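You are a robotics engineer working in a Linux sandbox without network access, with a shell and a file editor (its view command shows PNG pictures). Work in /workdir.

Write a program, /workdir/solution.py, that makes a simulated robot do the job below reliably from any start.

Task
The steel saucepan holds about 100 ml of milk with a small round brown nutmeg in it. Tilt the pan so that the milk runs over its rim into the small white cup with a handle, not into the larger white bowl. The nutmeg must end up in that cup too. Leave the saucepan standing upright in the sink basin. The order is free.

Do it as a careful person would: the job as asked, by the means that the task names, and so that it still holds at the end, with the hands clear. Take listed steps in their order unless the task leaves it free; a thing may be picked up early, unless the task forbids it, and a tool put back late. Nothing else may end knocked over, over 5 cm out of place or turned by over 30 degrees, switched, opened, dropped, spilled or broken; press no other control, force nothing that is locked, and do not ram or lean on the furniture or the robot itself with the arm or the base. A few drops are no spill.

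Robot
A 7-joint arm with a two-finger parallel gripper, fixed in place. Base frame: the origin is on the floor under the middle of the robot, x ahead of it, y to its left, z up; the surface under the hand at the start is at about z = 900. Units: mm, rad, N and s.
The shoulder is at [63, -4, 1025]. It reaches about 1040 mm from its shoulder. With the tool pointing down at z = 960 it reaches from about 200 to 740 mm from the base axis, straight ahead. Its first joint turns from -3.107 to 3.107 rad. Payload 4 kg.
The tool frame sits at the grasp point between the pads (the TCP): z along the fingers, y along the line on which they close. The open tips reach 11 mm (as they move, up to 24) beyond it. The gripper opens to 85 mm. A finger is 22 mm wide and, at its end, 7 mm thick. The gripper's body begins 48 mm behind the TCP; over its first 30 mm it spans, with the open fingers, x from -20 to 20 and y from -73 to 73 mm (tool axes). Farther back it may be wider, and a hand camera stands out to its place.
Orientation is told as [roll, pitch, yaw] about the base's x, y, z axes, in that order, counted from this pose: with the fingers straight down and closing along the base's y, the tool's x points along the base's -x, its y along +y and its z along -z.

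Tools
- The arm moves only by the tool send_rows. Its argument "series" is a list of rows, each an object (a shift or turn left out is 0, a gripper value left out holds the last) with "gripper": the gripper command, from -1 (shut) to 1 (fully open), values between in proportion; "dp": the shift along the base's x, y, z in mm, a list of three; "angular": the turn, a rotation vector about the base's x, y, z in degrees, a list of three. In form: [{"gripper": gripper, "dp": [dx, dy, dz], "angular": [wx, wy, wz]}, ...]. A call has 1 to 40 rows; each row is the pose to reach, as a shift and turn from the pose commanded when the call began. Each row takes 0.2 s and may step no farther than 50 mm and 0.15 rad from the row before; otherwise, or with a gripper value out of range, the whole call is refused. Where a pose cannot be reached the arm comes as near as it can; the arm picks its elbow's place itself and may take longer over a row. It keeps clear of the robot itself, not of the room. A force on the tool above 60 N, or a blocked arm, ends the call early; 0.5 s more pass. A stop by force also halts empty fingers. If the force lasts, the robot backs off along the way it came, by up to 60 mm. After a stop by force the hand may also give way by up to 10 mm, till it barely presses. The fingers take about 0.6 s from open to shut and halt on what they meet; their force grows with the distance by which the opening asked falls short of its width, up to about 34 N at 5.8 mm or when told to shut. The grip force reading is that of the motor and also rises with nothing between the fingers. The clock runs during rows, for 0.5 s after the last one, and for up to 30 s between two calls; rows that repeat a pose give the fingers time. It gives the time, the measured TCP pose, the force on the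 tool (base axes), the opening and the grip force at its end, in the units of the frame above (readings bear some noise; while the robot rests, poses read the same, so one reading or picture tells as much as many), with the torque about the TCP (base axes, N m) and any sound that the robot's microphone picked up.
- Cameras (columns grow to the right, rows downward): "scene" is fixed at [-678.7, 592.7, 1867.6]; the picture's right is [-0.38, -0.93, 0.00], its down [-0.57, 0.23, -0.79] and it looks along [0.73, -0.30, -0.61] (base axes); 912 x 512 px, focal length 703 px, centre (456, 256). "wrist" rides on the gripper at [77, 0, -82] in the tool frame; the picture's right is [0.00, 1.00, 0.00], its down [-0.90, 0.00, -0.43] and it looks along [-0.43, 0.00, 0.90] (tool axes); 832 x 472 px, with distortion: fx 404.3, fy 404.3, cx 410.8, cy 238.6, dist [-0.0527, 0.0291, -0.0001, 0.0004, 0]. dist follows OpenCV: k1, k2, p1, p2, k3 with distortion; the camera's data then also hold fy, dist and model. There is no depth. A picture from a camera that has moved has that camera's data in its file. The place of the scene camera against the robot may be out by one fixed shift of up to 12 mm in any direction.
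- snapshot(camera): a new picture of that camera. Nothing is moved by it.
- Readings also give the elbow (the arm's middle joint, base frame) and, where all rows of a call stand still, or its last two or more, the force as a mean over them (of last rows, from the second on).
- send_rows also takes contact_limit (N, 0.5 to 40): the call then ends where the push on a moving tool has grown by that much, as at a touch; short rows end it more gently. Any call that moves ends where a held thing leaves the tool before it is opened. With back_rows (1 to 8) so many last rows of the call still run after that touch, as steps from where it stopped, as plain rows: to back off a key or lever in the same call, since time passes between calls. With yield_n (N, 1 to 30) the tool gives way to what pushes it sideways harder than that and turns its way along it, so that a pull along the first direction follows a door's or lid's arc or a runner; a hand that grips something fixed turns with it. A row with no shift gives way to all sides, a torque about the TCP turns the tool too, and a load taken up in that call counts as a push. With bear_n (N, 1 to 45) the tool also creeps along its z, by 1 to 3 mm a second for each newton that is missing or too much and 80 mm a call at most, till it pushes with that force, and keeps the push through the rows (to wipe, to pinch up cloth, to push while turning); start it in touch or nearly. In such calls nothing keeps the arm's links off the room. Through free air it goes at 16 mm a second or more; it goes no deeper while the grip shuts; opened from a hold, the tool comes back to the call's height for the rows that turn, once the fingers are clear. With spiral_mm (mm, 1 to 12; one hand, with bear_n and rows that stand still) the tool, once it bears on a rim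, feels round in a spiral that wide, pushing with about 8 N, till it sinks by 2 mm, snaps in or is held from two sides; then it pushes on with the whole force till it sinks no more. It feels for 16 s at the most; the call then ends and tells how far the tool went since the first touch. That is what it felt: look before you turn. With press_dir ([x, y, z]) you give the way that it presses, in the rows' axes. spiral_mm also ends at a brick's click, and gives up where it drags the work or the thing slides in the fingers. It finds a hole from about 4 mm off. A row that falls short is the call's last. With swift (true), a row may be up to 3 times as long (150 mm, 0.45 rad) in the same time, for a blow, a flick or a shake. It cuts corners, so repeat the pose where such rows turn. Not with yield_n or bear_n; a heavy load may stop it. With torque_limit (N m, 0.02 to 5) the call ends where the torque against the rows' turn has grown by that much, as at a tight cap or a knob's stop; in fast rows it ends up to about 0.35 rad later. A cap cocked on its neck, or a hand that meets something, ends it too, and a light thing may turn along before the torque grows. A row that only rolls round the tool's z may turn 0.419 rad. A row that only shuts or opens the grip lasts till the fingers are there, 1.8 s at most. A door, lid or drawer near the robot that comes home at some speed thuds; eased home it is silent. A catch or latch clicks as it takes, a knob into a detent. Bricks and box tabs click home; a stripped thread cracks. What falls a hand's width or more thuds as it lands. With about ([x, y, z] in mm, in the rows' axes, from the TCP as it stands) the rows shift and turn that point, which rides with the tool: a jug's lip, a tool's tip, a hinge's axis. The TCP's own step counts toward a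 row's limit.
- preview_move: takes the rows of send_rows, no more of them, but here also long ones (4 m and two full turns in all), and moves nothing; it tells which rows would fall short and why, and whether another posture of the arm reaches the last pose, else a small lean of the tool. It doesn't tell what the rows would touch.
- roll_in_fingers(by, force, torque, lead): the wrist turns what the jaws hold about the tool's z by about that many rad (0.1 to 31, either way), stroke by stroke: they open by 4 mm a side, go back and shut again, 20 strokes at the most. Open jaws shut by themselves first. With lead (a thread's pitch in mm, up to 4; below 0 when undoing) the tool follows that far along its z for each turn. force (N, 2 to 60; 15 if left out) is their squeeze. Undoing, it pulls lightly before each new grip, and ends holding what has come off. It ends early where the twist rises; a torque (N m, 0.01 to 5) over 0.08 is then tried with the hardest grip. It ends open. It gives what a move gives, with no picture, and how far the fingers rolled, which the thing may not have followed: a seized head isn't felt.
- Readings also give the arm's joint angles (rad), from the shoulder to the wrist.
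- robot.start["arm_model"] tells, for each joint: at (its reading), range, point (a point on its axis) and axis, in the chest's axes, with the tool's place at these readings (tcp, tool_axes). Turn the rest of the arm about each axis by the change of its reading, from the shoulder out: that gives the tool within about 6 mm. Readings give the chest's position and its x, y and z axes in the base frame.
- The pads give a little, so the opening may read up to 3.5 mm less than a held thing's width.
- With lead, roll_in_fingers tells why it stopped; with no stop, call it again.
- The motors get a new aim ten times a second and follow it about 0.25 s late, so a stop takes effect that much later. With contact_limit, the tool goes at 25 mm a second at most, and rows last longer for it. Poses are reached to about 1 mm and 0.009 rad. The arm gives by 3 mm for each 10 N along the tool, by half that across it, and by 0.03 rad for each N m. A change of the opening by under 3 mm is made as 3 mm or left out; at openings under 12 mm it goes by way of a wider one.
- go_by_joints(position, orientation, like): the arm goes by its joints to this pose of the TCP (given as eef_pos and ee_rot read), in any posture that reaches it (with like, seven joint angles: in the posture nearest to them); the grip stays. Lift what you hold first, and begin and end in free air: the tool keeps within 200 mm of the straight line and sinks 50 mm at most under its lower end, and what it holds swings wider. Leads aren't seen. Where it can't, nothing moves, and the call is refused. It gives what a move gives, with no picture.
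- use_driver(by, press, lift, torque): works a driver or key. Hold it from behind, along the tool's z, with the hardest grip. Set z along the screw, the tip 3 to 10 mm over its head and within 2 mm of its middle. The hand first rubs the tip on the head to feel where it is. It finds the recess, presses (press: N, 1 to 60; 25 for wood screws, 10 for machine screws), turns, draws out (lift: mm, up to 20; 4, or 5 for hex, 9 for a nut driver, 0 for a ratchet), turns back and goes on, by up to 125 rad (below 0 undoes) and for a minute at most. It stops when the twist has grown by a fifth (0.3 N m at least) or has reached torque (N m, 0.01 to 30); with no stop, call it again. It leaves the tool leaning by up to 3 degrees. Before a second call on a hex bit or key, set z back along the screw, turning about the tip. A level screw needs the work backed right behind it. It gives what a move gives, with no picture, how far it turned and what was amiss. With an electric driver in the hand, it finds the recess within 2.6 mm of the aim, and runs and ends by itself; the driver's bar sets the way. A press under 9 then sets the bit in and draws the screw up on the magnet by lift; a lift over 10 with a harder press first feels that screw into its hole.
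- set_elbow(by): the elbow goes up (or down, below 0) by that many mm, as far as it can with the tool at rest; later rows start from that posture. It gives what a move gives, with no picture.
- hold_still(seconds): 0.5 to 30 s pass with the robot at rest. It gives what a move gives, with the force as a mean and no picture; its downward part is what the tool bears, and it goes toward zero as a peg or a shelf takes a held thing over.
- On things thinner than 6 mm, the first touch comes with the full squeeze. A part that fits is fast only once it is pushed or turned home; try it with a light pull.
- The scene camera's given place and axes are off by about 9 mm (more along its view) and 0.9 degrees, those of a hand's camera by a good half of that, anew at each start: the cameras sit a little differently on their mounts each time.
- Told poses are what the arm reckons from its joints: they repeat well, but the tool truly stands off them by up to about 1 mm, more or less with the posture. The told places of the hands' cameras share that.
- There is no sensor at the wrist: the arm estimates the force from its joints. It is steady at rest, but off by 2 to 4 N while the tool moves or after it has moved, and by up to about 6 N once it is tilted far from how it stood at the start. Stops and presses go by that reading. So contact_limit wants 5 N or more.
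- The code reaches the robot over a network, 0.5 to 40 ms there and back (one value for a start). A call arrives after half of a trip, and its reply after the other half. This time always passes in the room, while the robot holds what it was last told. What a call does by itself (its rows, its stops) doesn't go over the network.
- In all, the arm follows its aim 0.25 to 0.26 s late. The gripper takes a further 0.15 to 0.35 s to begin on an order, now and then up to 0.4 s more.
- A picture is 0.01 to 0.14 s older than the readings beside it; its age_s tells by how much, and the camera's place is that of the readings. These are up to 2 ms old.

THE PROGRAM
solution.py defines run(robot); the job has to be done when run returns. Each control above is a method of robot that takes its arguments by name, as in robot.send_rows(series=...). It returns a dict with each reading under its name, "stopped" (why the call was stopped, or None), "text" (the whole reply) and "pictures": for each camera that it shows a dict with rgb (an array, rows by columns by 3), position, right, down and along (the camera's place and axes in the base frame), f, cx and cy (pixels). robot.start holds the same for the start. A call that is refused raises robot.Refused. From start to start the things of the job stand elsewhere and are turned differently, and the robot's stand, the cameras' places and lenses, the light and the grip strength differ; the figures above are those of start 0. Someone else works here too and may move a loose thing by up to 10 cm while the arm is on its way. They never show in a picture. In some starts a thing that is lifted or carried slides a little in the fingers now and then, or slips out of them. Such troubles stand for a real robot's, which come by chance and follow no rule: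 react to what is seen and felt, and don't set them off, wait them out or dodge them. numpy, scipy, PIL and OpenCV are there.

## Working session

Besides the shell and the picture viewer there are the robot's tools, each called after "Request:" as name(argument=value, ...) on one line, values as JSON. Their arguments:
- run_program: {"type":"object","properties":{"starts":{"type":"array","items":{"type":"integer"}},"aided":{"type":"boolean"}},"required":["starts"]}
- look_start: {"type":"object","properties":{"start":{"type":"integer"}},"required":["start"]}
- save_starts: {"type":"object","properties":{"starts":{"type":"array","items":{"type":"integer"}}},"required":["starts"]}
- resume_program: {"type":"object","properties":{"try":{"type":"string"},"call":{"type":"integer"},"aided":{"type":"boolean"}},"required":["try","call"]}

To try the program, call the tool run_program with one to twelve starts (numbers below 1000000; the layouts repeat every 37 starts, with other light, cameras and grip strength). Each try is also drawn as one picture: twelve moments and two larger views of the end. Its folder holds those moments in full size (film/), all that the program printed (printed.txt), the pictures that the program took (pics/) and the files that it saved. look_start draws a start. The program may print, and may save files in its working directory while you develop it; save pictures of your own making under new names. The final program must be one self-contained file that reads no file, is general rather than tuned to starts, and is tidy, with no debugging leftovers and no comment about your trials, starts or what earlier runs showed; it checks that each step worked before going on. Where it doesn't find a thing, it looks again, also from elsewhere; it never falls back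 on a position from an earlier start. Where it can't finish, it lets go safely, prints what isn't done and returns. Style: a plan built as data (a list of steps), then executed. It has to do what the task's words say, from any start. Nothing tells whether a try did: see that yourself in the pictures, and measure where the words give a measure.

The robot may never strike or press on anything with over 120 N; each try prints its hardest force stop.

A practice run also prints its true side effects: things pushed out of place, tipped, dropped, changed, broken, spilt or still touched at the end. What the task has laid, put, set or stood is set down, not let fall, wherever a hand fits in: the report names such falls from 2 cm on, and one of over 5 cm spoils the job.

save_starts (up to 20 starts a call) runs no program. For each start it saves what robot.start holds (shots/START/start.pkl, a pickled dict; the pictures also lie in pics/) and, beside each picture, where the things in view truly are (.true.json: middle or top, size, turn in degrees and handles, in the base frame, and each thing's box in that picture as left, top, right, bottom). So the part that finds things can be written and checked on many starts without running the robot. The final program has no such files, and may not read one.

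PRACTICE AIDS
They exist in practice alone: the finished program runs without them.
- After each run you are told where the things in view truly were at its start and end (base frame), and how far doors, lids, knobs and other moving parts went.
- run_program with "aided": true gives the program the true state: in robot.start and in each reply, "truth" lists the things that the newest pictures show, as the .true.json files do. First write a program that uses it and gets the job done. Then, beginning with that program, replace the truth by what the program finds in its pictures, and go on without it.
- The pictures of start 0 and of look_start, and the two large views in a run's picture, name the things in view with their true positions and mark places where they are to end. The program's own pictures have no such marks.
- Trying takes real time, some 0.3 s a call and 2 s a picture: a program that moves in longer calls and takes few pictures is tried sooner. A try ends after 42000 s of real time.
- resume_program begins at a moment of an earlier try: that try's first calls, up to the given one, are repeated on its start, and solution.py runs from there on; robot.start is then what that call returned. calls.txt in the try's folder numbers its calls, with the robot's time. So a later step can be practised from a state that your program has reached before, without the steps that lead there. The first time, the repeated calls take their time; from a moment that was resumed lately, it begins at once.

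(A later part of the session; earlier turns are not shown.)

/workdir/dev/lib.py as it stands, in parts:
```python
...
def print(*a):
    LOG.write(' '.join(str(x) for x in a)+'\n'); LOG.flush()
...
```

Request:
run_program(starts=[222,223,224,225,226,227,228,229,230,231,232,233])

```text
start 222: the program ran to its end; ended at 206 s after 118 calls; force stops 0; side effects: none; picture: runs/039_start222/film.png
truly, at the start (base frame, mm): saucepan middle [300.0, 230.0, 940.0], turned 180.0 degrees; cup middle [290.0, 15.0, 935.0], turned -104.0 degrees; sink bowl inside top [440.0, 590.0, 732.0], turned -90.0 degrees; nutmeg middle [372.0, 230.0, 913.0], turned -90.0 degrees; lid middle [600.0, 190.0, 984.0], turned -90.0 degrees; soap dispenser middle [540.0, 80.0, 968.0], turned -90.0 degrees; honey jar middle [600.0, 190.0, 944.0], turned -90.0 degrees; sponge middle [600.0, 300.0, 916.0]; tap spout middle [597.0, 590.0, 1174.0], turned to 0.0 degrees (shut 0.0, open 60.0)
truly, at the end (base frame, mm): saucepan middle [422.0, 587.0, 772.0], turned -109.0 degrees; cup middle [290.0, 15.0, 935.0], turned -104.0 degrees; sink bowl inside top [440.0, 590.0, 732.0], turned -90.0 degrees; soap dispenser pump middle [540.0, 90.0, 1058.0], slid to -0.0 (shut 0.0, open 13.0); soap dispenser middle [540.0, 80.0, 968.0], turned -90.0 degrees; lid middle [600.0, 190.0, 984.0], turned -90.0 degrees; cutlery drawer middle [373.0, 16.0, 767.0], slid to 0.0 (shut 0.0, open 343.0); honey jar middle [600.0, 190.0, 944.0], turned -90.0 degrees; bowl middle [500.0, -171.0, 949.0], turned -90.0 degrees
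truly, parts that move: tap spout turns from 0 (shut) to 60 (open) degrees: 0 at the start, 0 to 0 on the way, 0 at the end; soap dispenser pump slides from 0 (shut) to 13 (open) mm: -0 at the start, -0 to -0 on the way, -0 at the end; cutlery drawer slides from 0 (shut) to 343 (open) mm: 0 at the start, 0 to 0 on the way, 0 at the end; tap lever turns from 0 (shut) to 40 (open) degrees: 0 at the start, 0 to 0 on the way, 0 at the end; hob power key slides from 0 (shut) to 2 (open) mm: -0 at the start, -0 to -0 on the way, -0 at the end; hob minus key slides from 0 (shut) to 2 (open) mm: -0 at the start, -0 to -0 on the way, -0 at the end; hob plus key slides from 0 (shut) to 2 (open) mm: -0 at the start, -0 to -0 on the way, -0 at the end; second drawer slides from 0 (shut) to 343 (open) mm: 0 at the start, 0 to 0 on the way, 0 at the end
Done: the milk and the nutmeg are poured, and the pan stands in the sink.

start 223: the program ran to its end; ended at 204 s after 118 calls; force stops 0; side effects: none; picture: runs/039_start223/film.png
truly, at the start (base frame, mm): saucepan middle [300.0, 130.0, 940.0], turned 180.0 degrees; cup middle [339.0, -36.0, 935.0], turned -51.0 degrees; sink bowl inside top [440.0, 490.0, 732.0], turned -90.0 degrees; nutmeg middle [371.0, 130.0, 913.0], turned -90.0 degrees; soap dispenser pump middle [540.0, -10.0, 1058.0], slid to -0.0 (shut 0.0, open 13.0); lid middle [600.0, 90.0, 984.0], turned -90.0 degrees; soap dispenser middle [540.0, -20.0, 968.0], turned -90.0 degrees; honey jar middle [600.0, 90.0, 944.0], turned -90.0 degrees; sponge middle [600.0, 200.0, 916.0]; tap spout middle [597.0, 490.0, 1174.0], turned to 0.0 degrees (shut 0.0, open 60.0)
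truly, at the end (base frame, mm): saucepan middle [421.0, 482.0, 772.0], turned -110.0 degrees; cup middle [339.0, -36.0, 935.0], turned -51.0 degrees; sink bowl inside top [440.0, 490.0, 732.0], turned -90.0 degrees; soap dispenser pump middle [540.0, -10.0, 1058.0], slid to -0.0 (shut 0.0, open 13.0); soap dispenser middle [540.0, -20.0, 968.0], turned -90.0 degrees; lid middle [600.0, 90.0, 984.0], turned -90.0 degrees; honey jar middle [600.0, 90.0, 944.0], turned -90.0 degrees; sponge middle [600.0, 200.0, 916.0]
truly, parts that move: soap dispenser pump slides from 0 (shut) to 13 (open) mm: -0 at the start, -0 to -0 on the way, -0 at the end; tap spout turns from 0 (shut) to 60 (open) degrees: 0 at the start, 0 to 0 on the way, 0 at the end; tap lever turns from 0 (shut) to 40 (open) degrees: 0 at the start, 0 to 0 on the way, 0 at the end; paper roll turns from 0 (shut) to 360 (open) degrees: 0 at the start, 0 to 0 on the way, 0 at the end; hob power key slides from 0 (shut) to 2 (open) mm: -0 at the start, -0 to -0 on the way, -0 at the end; hob minus key slides from 0 (shut) to 2 (open) mm: -0 at the start, -0 to -0 on the way, -0 at the end
Done: the milk and the nutmeg are poured, and the pan stands in the sink.

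start 224: the program ran to its end; ended at 189 s after 110 calls; force stops 0; side effects: saucepan is still touched; picture: runs/039_start224/film.png
truly, at the start (base frame, mm): saucepan middle [350.0, 180.0, 940.0], turned 180.0 degrees; cup middle [316.0, 36.0, 935.0], turned 145.0 degrees; sink bowl inside top [490.0, 540.0, 732.0], turned -90.0 degrees; nutmeg middle [422.0, 180.0, 913.0], turned -90.0 degrees; pink cloth middle [252.0, 579.0, 908.0], its own corners [[222.0, 760.0, 903.0], [225.0, 402.0, 903.0], [225.0, 401.0, 909.0], [224.0, 754.0, 909.0]], 60% lying open; soap dispenser pump middle [590.0, 40.0, 1058.0], slid to -0.0 (shut 0.0, open 13.0)
truly, at the end (base frame, mm): saucepan middle [345.0, 232.0, 964.0], turned 151.0 degrees; cup middle [316.0, 36.0, 935.0], turned 146.0 degrees; sink bowl inside top [490.0, 540.0, 732.0], turned -90.0 degrees; sponge middle [650.0, 250.0, 916.0]; pink cloth middle [252.0, 579.0, 908.0], its own corners [[222.0, 760.0, 903.0], [225.0, 402.0, 903.0], [225.0, 401.0, 909.0], [224.0, 754.0, 909.0]], 60% lying open; lid middle [650.0, 140.0, 984.0], turned -90.0 degrees; soap dispenser pump middle [590.0, 40.0, 1058.0], slid to -0.0 (shut 0.0, open 13.0); soap dispenser middle [590.0, 30.0, 968.0], turned -90.0 degrees; honey jar middle [650.0, 140.0, 944.0], turned -90.0 degrees
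truly, parts that move: soap dispenser pump slides from 0 (shut) to 13 (open) mm: -0 at the start, -0 to -0 on the way, -0 at the end; tap spout turns from 0 (shut) to 60 (open) degrees: 0 at the start, 0 to 0 on the way, 0 at the end; tap lever turns from 0 (shut) to 40 (open) degrees: 0 at the start, 0 to 0 on the way, 0 at the end; hob power key slides from 0 (shut) to 2 (open) mm: -0 at the start, -0 to -0 on the way, -0 at the end; hob minus key slides from 0 (shut) to 2 (open) mm: -0 at the start, -0 to -0 on the way, -0 at the end; hob plus key slides from 0 (shut) to 2 (open) mm: -0 at the start, -0 to -0 on the way, -0 at the end
Could not stand the pan in the sink: the pan has slid far in the fingers.
Could not let go: a pose was out of reach.
Could not let go: a pose was out of reach.
Could not let go: a pose was out of reach.
Not done: stand the pan in the sink, see the pan upright and empty, see the milk in the cup, make sure of the nutmeg

start 225: the program ran to its end; ended at 188 s after 115 calls; force stops 0; side effects: none; picture: runs/039_start225/film.png
truly, at the start (base frame, mm): saucepan middle [400.0, 130.0, 940.0], turned 180.0 degrees; cup middle [536.0, -40.0, 935.0], turned -10.0 degrees; sink bowl inside top [540.0, 490.0, 732.0], turned -90.0 degrees; nutmeg middle [471.0, 130.0, 913.0], turned -90.0 degrees; pink cloth middle [302.0, 529.0, 908.0], its own corners [[272.0, 710.0, 903.0], [275.0, 352.0, 903.0], [275.0, 351.0, 909.0], [274.0, 704.0, 909.0]], 60% lying open
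truly, at the end (base frame, mm): saucepan middle [522.0, 485.0, 772.0], turned -109.0 degrees; cup middle [536.0, -40.0, 935.0], turned -10.0 degrees; soap dispenser pump middle [640.0, -10.0, 1058.0], slid to -0.0 (shut 0.0, open 13.0); soap dispenser middle [640.0, -20.0, 969.0], turned -90.0 degrees; lid middle [700.0, 90.0, 984.0], turned -90.0 degrees; honey jar middle [700.0, 90.0, 944.0], turned -90.0 degrees; sponge middle [700.0, 200.0, 916.0]; cutlery drawer middle [473.0, -84.0, 767.0], slid to 0.0 (shut 0.0, open 343.0)
truly, parts that move: soap dispenser pump slides from 0 (shut) to 13 (open) mm: -0 at the start, -0 to -0 on the way, -0 at the end; cutlery drawer slides from 0 (shut) to 343 (open) mm: 0 at the start, 0 to 0 on the way, 0 at the end; tap spout turns from 0 (shut) to 60 (open) degrees: 0 at the start, 0 to 0 on the way, 0 at the end; tap lever turns from 0 (shut) to 40 (open) degrees: 0 at the start, 0 to 0 on the way, 0 at the end; left sink door turns from 0 (shut) to 100 (open) degrees: 0 at the start, 0 to 0 on the way, 0 at the end; right sink door turns from 0 (shut) to 100 (open) degrees: 0 at the start, 0 to 0 on the way, 0 at the end
Done: the milk and the nutmeg are poured, and the pan stands in the sink.

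start 226: the program ran to its end; ended at 204 s after 117 calls; force stops 0; side effects: none; picture: runs/039_start226/film.png
truly, at the start (base frame, mm): saucepan middle [350.0, 130.0, 940.0], turned -180.0 degrees; cup middle [476.0, -126.0, 935.0], turned -2.0 degrees; sink bowl inside top [490.0, 490.0, 732.0], turned -90.0 degrees; nutmeg middle [421.0, 130.0, 913.0], turned -90.0 degrees; soap dispenser pump middle [590.0, -10.0, 1058.0], slid to -0.0 (shut 0.0, open 13.0); soap dispenser middle [590.0, -20.0, 968.0], turned -90.0 degrees; bowl middle [550.0, -271.0, 949.0], turned -90.0 degrees; lid middle [650.0, 90.0, 984.0], turned -90.0 degrees; honey jar middle [650.0, 90.0, 944.0], turned -90.0 degrees; glass middle [535.0, -370.0, 964.0], turned -90.0 degrees; cutlery drawer middle [423.0, -84.0, 767.0], slid to 0.0 (shut 0.0, open 343.0)
truly, at the end (base frame, mm): saucepan middle [465.0, 488.0, 772.0], turned -109.0 degrees; cup middle [476.0, -126.0, 935.0], turned -2.0 degrees; sink bowl inside top [490.0, 490.0, 732.0], turned -90.0 degrees; soap dispenser pump middle [590.0, -10.0, 1058.0], slid to -0.0 (shut 0.0, open 13.0); soap dispenser middle [590.0, -20.0, 968.0], turned -90.0 degrees; lid middle [650.0, 90.0, 984.0], turned -90.0 degrees; honey jar middle [650.0, 90.0, 944.0], turned -90.0 degrees; bowl middle [550.0, -271.0, 949.0], turned -90.0 degrees; cutlery drawer middle [423.0, -84.0, 767.0], slid to 0.0 (shut 0.0, open 343.0); sponge middle [650.0, 200.0, 916.0]; glass middle [535.0, -370.0, 964.0], turned -90.0 degrees
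truly, parts that move: soap dispenser pump slides from 0 (shut) to 13 (open) mm: -0 at the start, -0 to -0 on the way, -0 at the end; cutlery drawer slides from 0 (shut) to 343 (open) mm: 0 at the start, 0 to 0 on the way, 0 at the end; tap spout turns from 0 (shut) to 60 (open) degrees: 0 at the start, 0 to 0 on the way, 0 at the end; second drawer slides from 0 (shut) to 343 (open) mm: 0 at the start, 0 to 0 on the way, 0 at the end; left sink door turns from 0 (shut) to 100 (open) degrees: 0 at the start, 0 to 0 on the way, 0 at the end; right sink door turns from 0 (shut) to 100 (open) degrees: 0 at the start, 0 to 0 on the way, 0 at the end
Done: the milk and the nutmeg are poured, and the pan stands in the sink.

start 227: the program ran to its end; ended at 188 s after 115 calls; force stops 0; side effects: none; picture: runs/039_start227/film.png
truly, at the start (base frame, mm): saucepan middle [350.0, 180.0, 940.0], turned 180.0 degrees; cup middle [370.0, 51.0, 935.0], turned -178.0 degrees; sink bowl inside top [490.0, 540.0, 732.0], turned -90.0 degrees; nutmeg middle [422.0, 180.0, 913.0], turned -90.0 degrees; pink cloth middle [252.0, 579.0, 908.0], its own corners [[222.0, 760.0, 903.0], [225.0, 402.0, 903.0], [225.0, 401.0, 909.0], [224.0, 754.0, 909.0]], 60% lying open
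truly, at the end (base frame, mm): saucepan middle [470.0, 538.0, 772.0], turned -110.0 degrees; cup middle [370.0, 51.0, 935.0], turned -178.0 degrees; sink bowl inside top [490.0, 540.0, 732.0], turned -90.0 degrees; soap dispenser pump middle [590.0, 40.0, 1058.0], slid to -0.0 (shut 0.0, open 13.0); soap dispenser middle [590.0, 30.0, 968.0], turned -90.0 degrees; lid middle [650.0, 140.0, 984.0], turned -90.0 degrees; honey jar middle [650.0, 140.0, 944.0], turned -90.0 degrees; sponge middle [650.0, 250.0, 916.0]
truly, parts that move: soap dispenser pump slides from 0 (shut) to 13 (open) mm: -0 at the start, -0 to -0 on the way, -0 at the end; tap spout turns from 0 (shut) to 60 (open) degrees: 0 at the start, 0 to 0 on the way, 0 at the end; hob power key slides from 0 (shut) to 2 (open) mm: -0 at the start, -0 to -0 on the way, -0 at the end; hob minus key slides from 0 (shut) to 2 (open) mm: -0 at the start, -0 to -0 on the way, -0 at the end
Done: the milk and the nutmeg are poured, and the pan stands in the sink.

start 228: the program ran to its end; ended at 190 s after 114 calls; force stops 0; side effects: none; picture: runs/039_start228/film.png
truly, at the start (base frame, mm): saucepan middle [400.0, 180.0, 940.0], turned 180.0 degrees; cup middle [547.0, 50.0, 935.0], turned -2.0 degrees; sink bowl inside top [540.0, 540.0, 732.0], turned -90.0 degrees; nutmeg middle [472.0, 180.0, 913.0], turned -90.0 degrees; soap dispenser pump middle [640.0, 40.0, 1058.0], slid to -0.0 (shut 0.0, open 13.0); soap dispenser middle [640.0, 30.0, 968.0], turned -90.0 degrees; lid middle [700.0, 140.0, 984.0], turned -90.0 degrees; bowl middle [600.0, -221.0, 949.0], turned -90.0 degrees; honey jar middle [700.0, 140.0, 944.0], turned -90.0 degrees; cutlery drawer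 middle [473.0, -34.0, 767.0], slid to 0.0 (shut 0.0, open 343.0)
truly, at the end (base frame, mm): saucepan middle [521.0, 536.0, 772.0], turned -111.0 degrees; cup middle [547.0, 50.0, 935.0], turned -2.0 degrees; sink bowl inside top [540.0, 540.0, 732.0], turned -90.0 degrees; soap dispenser pump middle [640.0, 40.0, 1058.0], slid to -0.0 (shut 0.0, open 13.0); lid middle [700.0, 140.0, 984.0], turned -90.0 degrees; soap dispenser middle [640.0, 30.0, 968.0], turned -90.0 degrees; honey jar middle [700.0, 140.0, 944.0], turned -90.0 degrees; sponge middle [700.0, 250.0, 916.0]; cutlery drawer middle [473.0, -34.0, 767.0], slid to 0.0 (shut 0.0, open 343.0); bowl middle [600.0, -221.0, 949.0], turned -90.0 degrees; tap spout middle [697.0, 540.0, 1174.0], turned to 0.0 degrees (shut 0.0, open 60.0)
truly, parts that move: soap dispenser pump slides from 0 (shut) to 13 (open) mm: -0 at the start, -0 to -0 on the way, -0 at the end; cutlery drawer slides from 0 (shut) to 343 (open) mm: 0 at the start, 0 to 0 on the way, 0 at the end; tap spout turns from 0 (shut) to 60 (open) degrees: 0 at the start, 0 to 0 on the way, 0 at the end; tap lever turns from 0 (shut) to 40 (open) degrees: 0 at the start, 0 to 0 on the way, 0 at the end; hob power key slides from 0 (shut) to 2 (open) mm: -0 at the start, -0 to -0 on the way, -0 at the end; second drawer slides from 0 (shut) to 343 (open) mm: 0 at the start, 0 to 0 on the way, 0 at the end; paper roll turns from 0 (shut) to 360 (open) degrees: 0 at the start, 0 to 0 on the way, 0 at the end; right sink door turns from 0 (shut) to 100 (open) degrees: 0 at the start, 0 to 0 on the way, 0 at the end
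Done: the milk and the nutmeg are poured, and the pan stands in the sink.

start 229: the program ran to its end; ended at 196 s after 117 calls; force stops 0; side effects: none; picture: runs/039_start229/film.png
truly, at the start (base frame, mm): saucepan middle [350.0, 130.0, 940.0], turned 180.0 degrees; cup middle [438.0, -52.0, 935.0], turned 80.0 degrees; sink bowl inside top [490.0, 490.0, 732.0], turned -90.0 degrees; nutmeg middle [421.0, 130.0, 913.0], turned -90.0 degrees; soap dispenser pump middle [590.0, -10.0, 1058.0], slid to -0.0 (shut 0.0, open 13.0); soap dispenser middle [590.0, -20.0, 968.0], turned -90.0 degrees; lid middle [650.0, 90.0, 984.0], turned -90.0 degrees; honey jar middle [650.0, 90.0, 944.0], turned -90.0 degrees; sponge middle [650.0, 200.0, 916.0]; bowl middle [550.0, -271.0, 949.0], turned -90.0 degrees
truly, at the end (base frame, mm): saucepan middle [476.0, 482.0, 772.0], turned -109.0 degrees; cup middle [438.0, -52.0, 935.0], turned 80.0 degrees; sink bowl inside top [490.0, 490.0, 732.0], turned -90.0 degrees; soap dispenser pump middle [590.0, -10.0, 1058.0], slid to -0.0 (shut 0.0, open 13.0); soap dispenser middle [590.0, -20.0, 968.0], turned -90.0 degrees; lid middle [650.0, 90.0, 984.0], turned -90.0 degrees; honey jar middle [650.0, 90.0, 944.0], turned -90.0 degrees; sponge middle [650.0, 200.0, 916.0]
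truly, parts that move: soap dispenser pump slides from 0 (shut) to 13 (open) mm: -0 at the start, -0 to -0 on the way, -0 at the end; tap spout turns from 0 (shut) to 60 (open) degrees: 0 at the start, 0 to 0 on the way, 0 at the end; tap lever turns from 0 (shut) to 40 (open) degrees: 0 at the start, 0 to 0 on the way, 0 at the end; hob power key slides from 0 (shut) to 2 (open) mm: -0 at the start, -0 to -0 on the way, -0 at the end; hob minus key slides from 0 (shut) to 2 (open) mm: -0 at the start, -0 to -0 on the way, -0 at the end
Done: the milk and the nutmeg are poured, and the pan stands in the sink.

start 230: the program ran to its end; ended at 195 s after 115 calls; force stops 0; side effects: none; picture: runs/039_start230/film.png
truly, at the start (base frame, mm): saucepan middle [400.0, 180.0, 940.0], turned 180.0 degrees; cup middle [525.0, -43.0, 935.0], turned 148.0 degrees; sink bowl inside top [540.0, 540.0, 732.0], turned -90.0 degrees; nutmeg middle [472.0, 180.0, 913.0], turned -90.0 degrees; soap dispenser pump middle [640.0, 40.0, 1058.0], slid to -0.0 (shut 0.0, open 13.0); lid middle [700.0, 140.0, 984.0], turned -90.0 degrees; pink cloth middle [302.0, 579.0, 908.0], its own corners [[272.0, 760.0, 903.0], [275.0, 402.0, 903.0], [275.0, 401.0, 909.0], [274.0, 754.0, 909.0]], 60% lying open; tap spout middle [697.0, 540.0, 1174.0], turned to 0.0 degrees (shut 0.0, open 60.0); sponge middle [700.0, 250.0, 916.0]; soap dispenser middle [640.0, 30.0, 968.0], turned -90.0 degrees; honey jar middle [700.0, 140.0, 944.0], turned -90.0 degrees
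truly, at the end (base frame, mm): saucepan middle [521.0, 536.0, 772.0], turned -109.0 degrees; cup middle [525.0, -43.0, 935.0], turned 148.0 degrees; sink bowl inside top [540.0, 540.0, 732.0], turned -90.0 degrees; soap dispenser pump middle [640.0, 40.0, 1058.0], slid to -0.0 (shut 0.0, open 13.0); soap dispenser middle [640.0, 30.0, 968.0], turned -90.0 degrees; lid middle [700.0, 140.0, 984.0], turned -90.0 degrees; honey jar middle [700.0, 140.0, 944.0], turned -90.0 degrees; bowl middle [600.0, -221.0, 949.0], turned -90.0 degrees; sponge middle [700.0, 250.0, 916.0]
truly, parts that move: soap dispenser pump slides from 0 (shut) to 13 (open) mm: -0 at the start, -0 to -0 on the way, -0 at the end; tap spout turns from 0 (shut) to 60 (open) degrees: 0 at the start, 0 to 0 on the way, 0 at the end; tap lever turns from 0 (shut) to 40 (open) degrees: 0 at the start, 0 to 0 on the way, 0 at the end; hob power key slides from 0 (shut) to 2 (open) mm: -0 at the start, -0 to -0 on the way, -0 at the end; hob minus key slides from 0 (shut) to 2 (open) mm: -0 at the start, -0 to -0 on the way, -0 at the end
Done: the milk and the nutmeg are poured, and the pan stands in the sink.

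start 231: the program ran to its end; ended at 200 s after 117 calls; force stops 0; side effects: none; picture: runs/039_start231/film.png
truly, at the start (base frame, mm): saucepan middle [300.0, 180.0, 940.0], turned 180.0 degrees; cup middle [424.0, -10.0, 935.0], turned -100.0 degrees; sink bowl inside top [440.0, 540.0, 732.0], turned -90.0 degrees; nutmeg middle [372.0, 180.0, 913.0], turned -90.0 degrees; tap spout middle [597.0, 540.0, 1174.0], turned to 0.0 degrees (shut 0.0, open 60.0); soap dispenser pump middle [540.0, 40.0, 1058.0], slid to -0.0 (shut 0.0, open 13.0); lid middle [600.0, 140.0, 984.0], turned -90.0 degrees; sponge middle [600.0, 250.0, 916.0]; honey jar middle [600.0, 140.0, 944.0], turned -90.0 degrees; soap dispenser middle [540.0, 30.0, 968.0], turned -90.0 degrees; pink cloth middle [202.0, 579.0, 908.0], its own corners [[172.0, 760.0, 903.0], [175.0, 402.0, 903.0], [175.0, 401.0, 909.0], [174.0, 754.0, 909.0]], 60% lying open
truly, at the end (base frame, mm): saucepan middle [423.0, 535.0, 772.0], turned -109.0 degrees; cup middle [424.0, -10.0, 935.0], turned -100.0 degrees; sink bowl inside top [440.0, 540.0, 732.0], turned -90.0 degrees; soap dispenser pump middle [540.0, 40.0, 1058.0], slid to -0.0 (shut 0.0, open 13.0); soap dispenser middle [540.0, 30.0, 968.0], turned -90.0 degrees; lid middle [600.0, 140.0, 984.0], turned -90.0 degrees; honey jar middle [600.0, 140.0, 944.0], turned -90.0 degrees; sponge middle [600.0, 250.0, 916.0]
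truly, parts that move: tap spout turns from 0 (shut) to 60 (open) degrees: 0 at the start, 0 to 0 on the way, 0 at the end; soap dispenser pump slides from 0 (shut) to 13 (open) mm: -0 at the start, -0 to -0 on the way, -0 at the end; tap lever turns from 0 (shut) to 40 (open) degrees: 0 at the start, 0 to 0 on the way, 0 at the end
Done: the milk and the nutmeg are poured, and the pan stands in the sink.

start 232: the program ran to its end; ended at 202 s after 119 calls; force stops 0; side effects: none; picture: runs/039_start232/film.png
truly, at the start (base frame, mm): saucepan middle [350.0, 130.0, 940.0], turned 180.0 degrees; cup middle [408.0, -83.0, 935.0], turned -97.0 degrees; sink bowl inside top [490.0, 490.0, 732.0], turned -90.0 degrees; nutmeg middle [421.0, 130.0, 913.0], turned -90.0 degrees; soap dispenser pump middle [590.0, -10.0, 1058.0], slid to -0.0 (shut 0.0, open 13.0); soap dispenser middle [590.0, -20.0, 968.0], turned -90.0 degrees; lid middle [650.0, 90.0, 984.0], turned -90.0 degrees; honey jar middle [650.0, 90.0, 944.0], turned -90.0 degrees; bowl middle [550.0, -271.0, 949.0], turned -90.0 degrees; sponge middle [650.0, 200.0, 916.0]
truly, at the end (base frame, mm): saucepan middle [467.0, 483.0, 772.0], turned -110.0 degrees; cup middle [408.0, -83.0, 935.0], turned -97.0 degrees; sink bowl inside top [490.0, 490.0, 732.0], turned -90.0 degrees; soap dispenser pump middle [590.0, -10.0, 1058.0], slid to -0.0 (shut 0.0, open 13.0); soap dispenser middle [590.0, -20.0, 968.0], turned -90.0 degrees; lid middle [650.0, 90.0, 984.0], turned -90.0 degrees; honey jar middle [650.0, 90.0, 944.0], turned -90.0 degrees; sponge middle [650.0, 200.0, 916.0]
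truly, parts that move: soap dispenser pump slides from 0 (shut) to 13 (open) mm: -0 at the start, -0 to -0 on the way, -0 at the end; tap spout turns from 0 (shut) to 60 (open) degrees: 0 at the start, 0 to 0 on the way, 0 at the end; tap lever turns from 0 (shut) to 40 (open) degrees: 0 at the start, 0 to 0 on the way, 0 at the end; hob power key slides from 0 (shut) to 2 (open) mm: -0 at the start, -0 to -0 on the way, -0 at the end; hob minus key slides from 0 (shut) to 2 (open) mm: -0 at the start, -0 to -0 on the way, -0 at the end
Done: the milk and the nutmeg are poured, and the pan stands in the sink.

start 233: the program ran to its end; ended at 202 s after 121 calls; force stops 0; side effects: none; picture: runs/039_start233/film.png
truly, at the start (base frame, mm): saucepan middle [350.0, 180.0, 940.0], turned 180.0 degrees; cup middle [425.0, 31.0, 935.0], turned 80.0 degrees; sink bowl inside top [490.0, 540.0, 732.0], turned -90.0 degrees; nutmeg middle [422.0, 180.0, 913.0], turned -90.0 degrees; pink cloth middle [252.0, 579.0, 908.0], its own corners [[222.0, 760.0, 903.0], [225.0, 402.0, 903.0], [225.0, 401.0, 909.0], [224.0, 754.0, 909.0]], 60% lying open
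truly, at the end (base frame, mm): saucepan middle [468.0, 530.0, 772.0], turned -110.0 degrees; cup middle [425.0, 31.0, 935.0], turned 80.0 degrees; sink bowl inside top [490.0, 540.0, 732.0], turned -90.0 degrees; soap dispenser pump middle [590.0, 40.0, 1058.0], slid to -0.0 (shut 0.0, open 13.0); soap dispenser middle [590.0, 30.0, 968.0], turned -90.0 degrees; lid middle [650.0, 140.0, 984.0], turned -90.0 degrees; honey jar middle [650.0, 140.0, 944.0], turned -90.0 degrees; sponge middle [650.0, 250.0, 916.0]
truly, parts that move: soap dispenser pump slides from 0 (shut) to 13 (open) mm: -0 at the start, -0 to -0 on the way, -0 at the end; tap spout turns from 0 (shut) to 60 (open) degrees: 0 at the start, 0 to 0 on the way, 0 at the end; tap lever turns from 0 (shut) to 40 (open) degrees: 0 at the start, 0 to 0 on the way, 0 at the end; hob power key slides from 0 (shut) to 2 (open) mm: -0 at the start, -0 to -0 on the way, -0 at the end; hob minus key slides from 0 (shut) to 2 (open) mm: -0 at the start, -0 to -0 on the way, -0 at the end
Done: the milk and the nutmeg are poured, and the pan stands in the sink.
```

```bash
cd /workdir; cp dev/main.py dev/main_v5.py; tail -22 runs/039_start224/calls.txt; ls runs/039_start224/pics | tail -6; cat > solution.py <<'EOF'
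def run(robot):
    s = robot.start
    print({k: s[k] for k in ('time','eef_pos','ee_rot','joint angles','elbow','ft_force','gripper_width','stopped') if k in s})
    print(s.get('text','')[:900])
    print(s.get('arm_model'))
EOF
```

```text
89 152.8 s snapshot
90 155.2 s send_rows
91 155.2 s snapshot
92 158.1 s send_rows
93 158.1 s snapshot
94 160.5 s send_rows
95 160.5 s snapshot
96 163.6 s send_rows
97 163.6 s snapshot
98 166.0 s send_rows
99 166.1 s snapshot
100 168.5 s send_rows
101 168.5 s snapshot
102 170.9 s send_rows
103 171.0 s snapshot
104 179.8 s send_rows
105 182.6 s set_elbow
106 182.7 s snapshot
107 183.2 s snapshot
108 187.4 s send_rows
109 188.3 s send_rows
110 189.1 s send_rows
124_wrist.json
124_wrist.png
128_wrist.json
128_wrist.png
129_wrist.json
129_wrist.png
```

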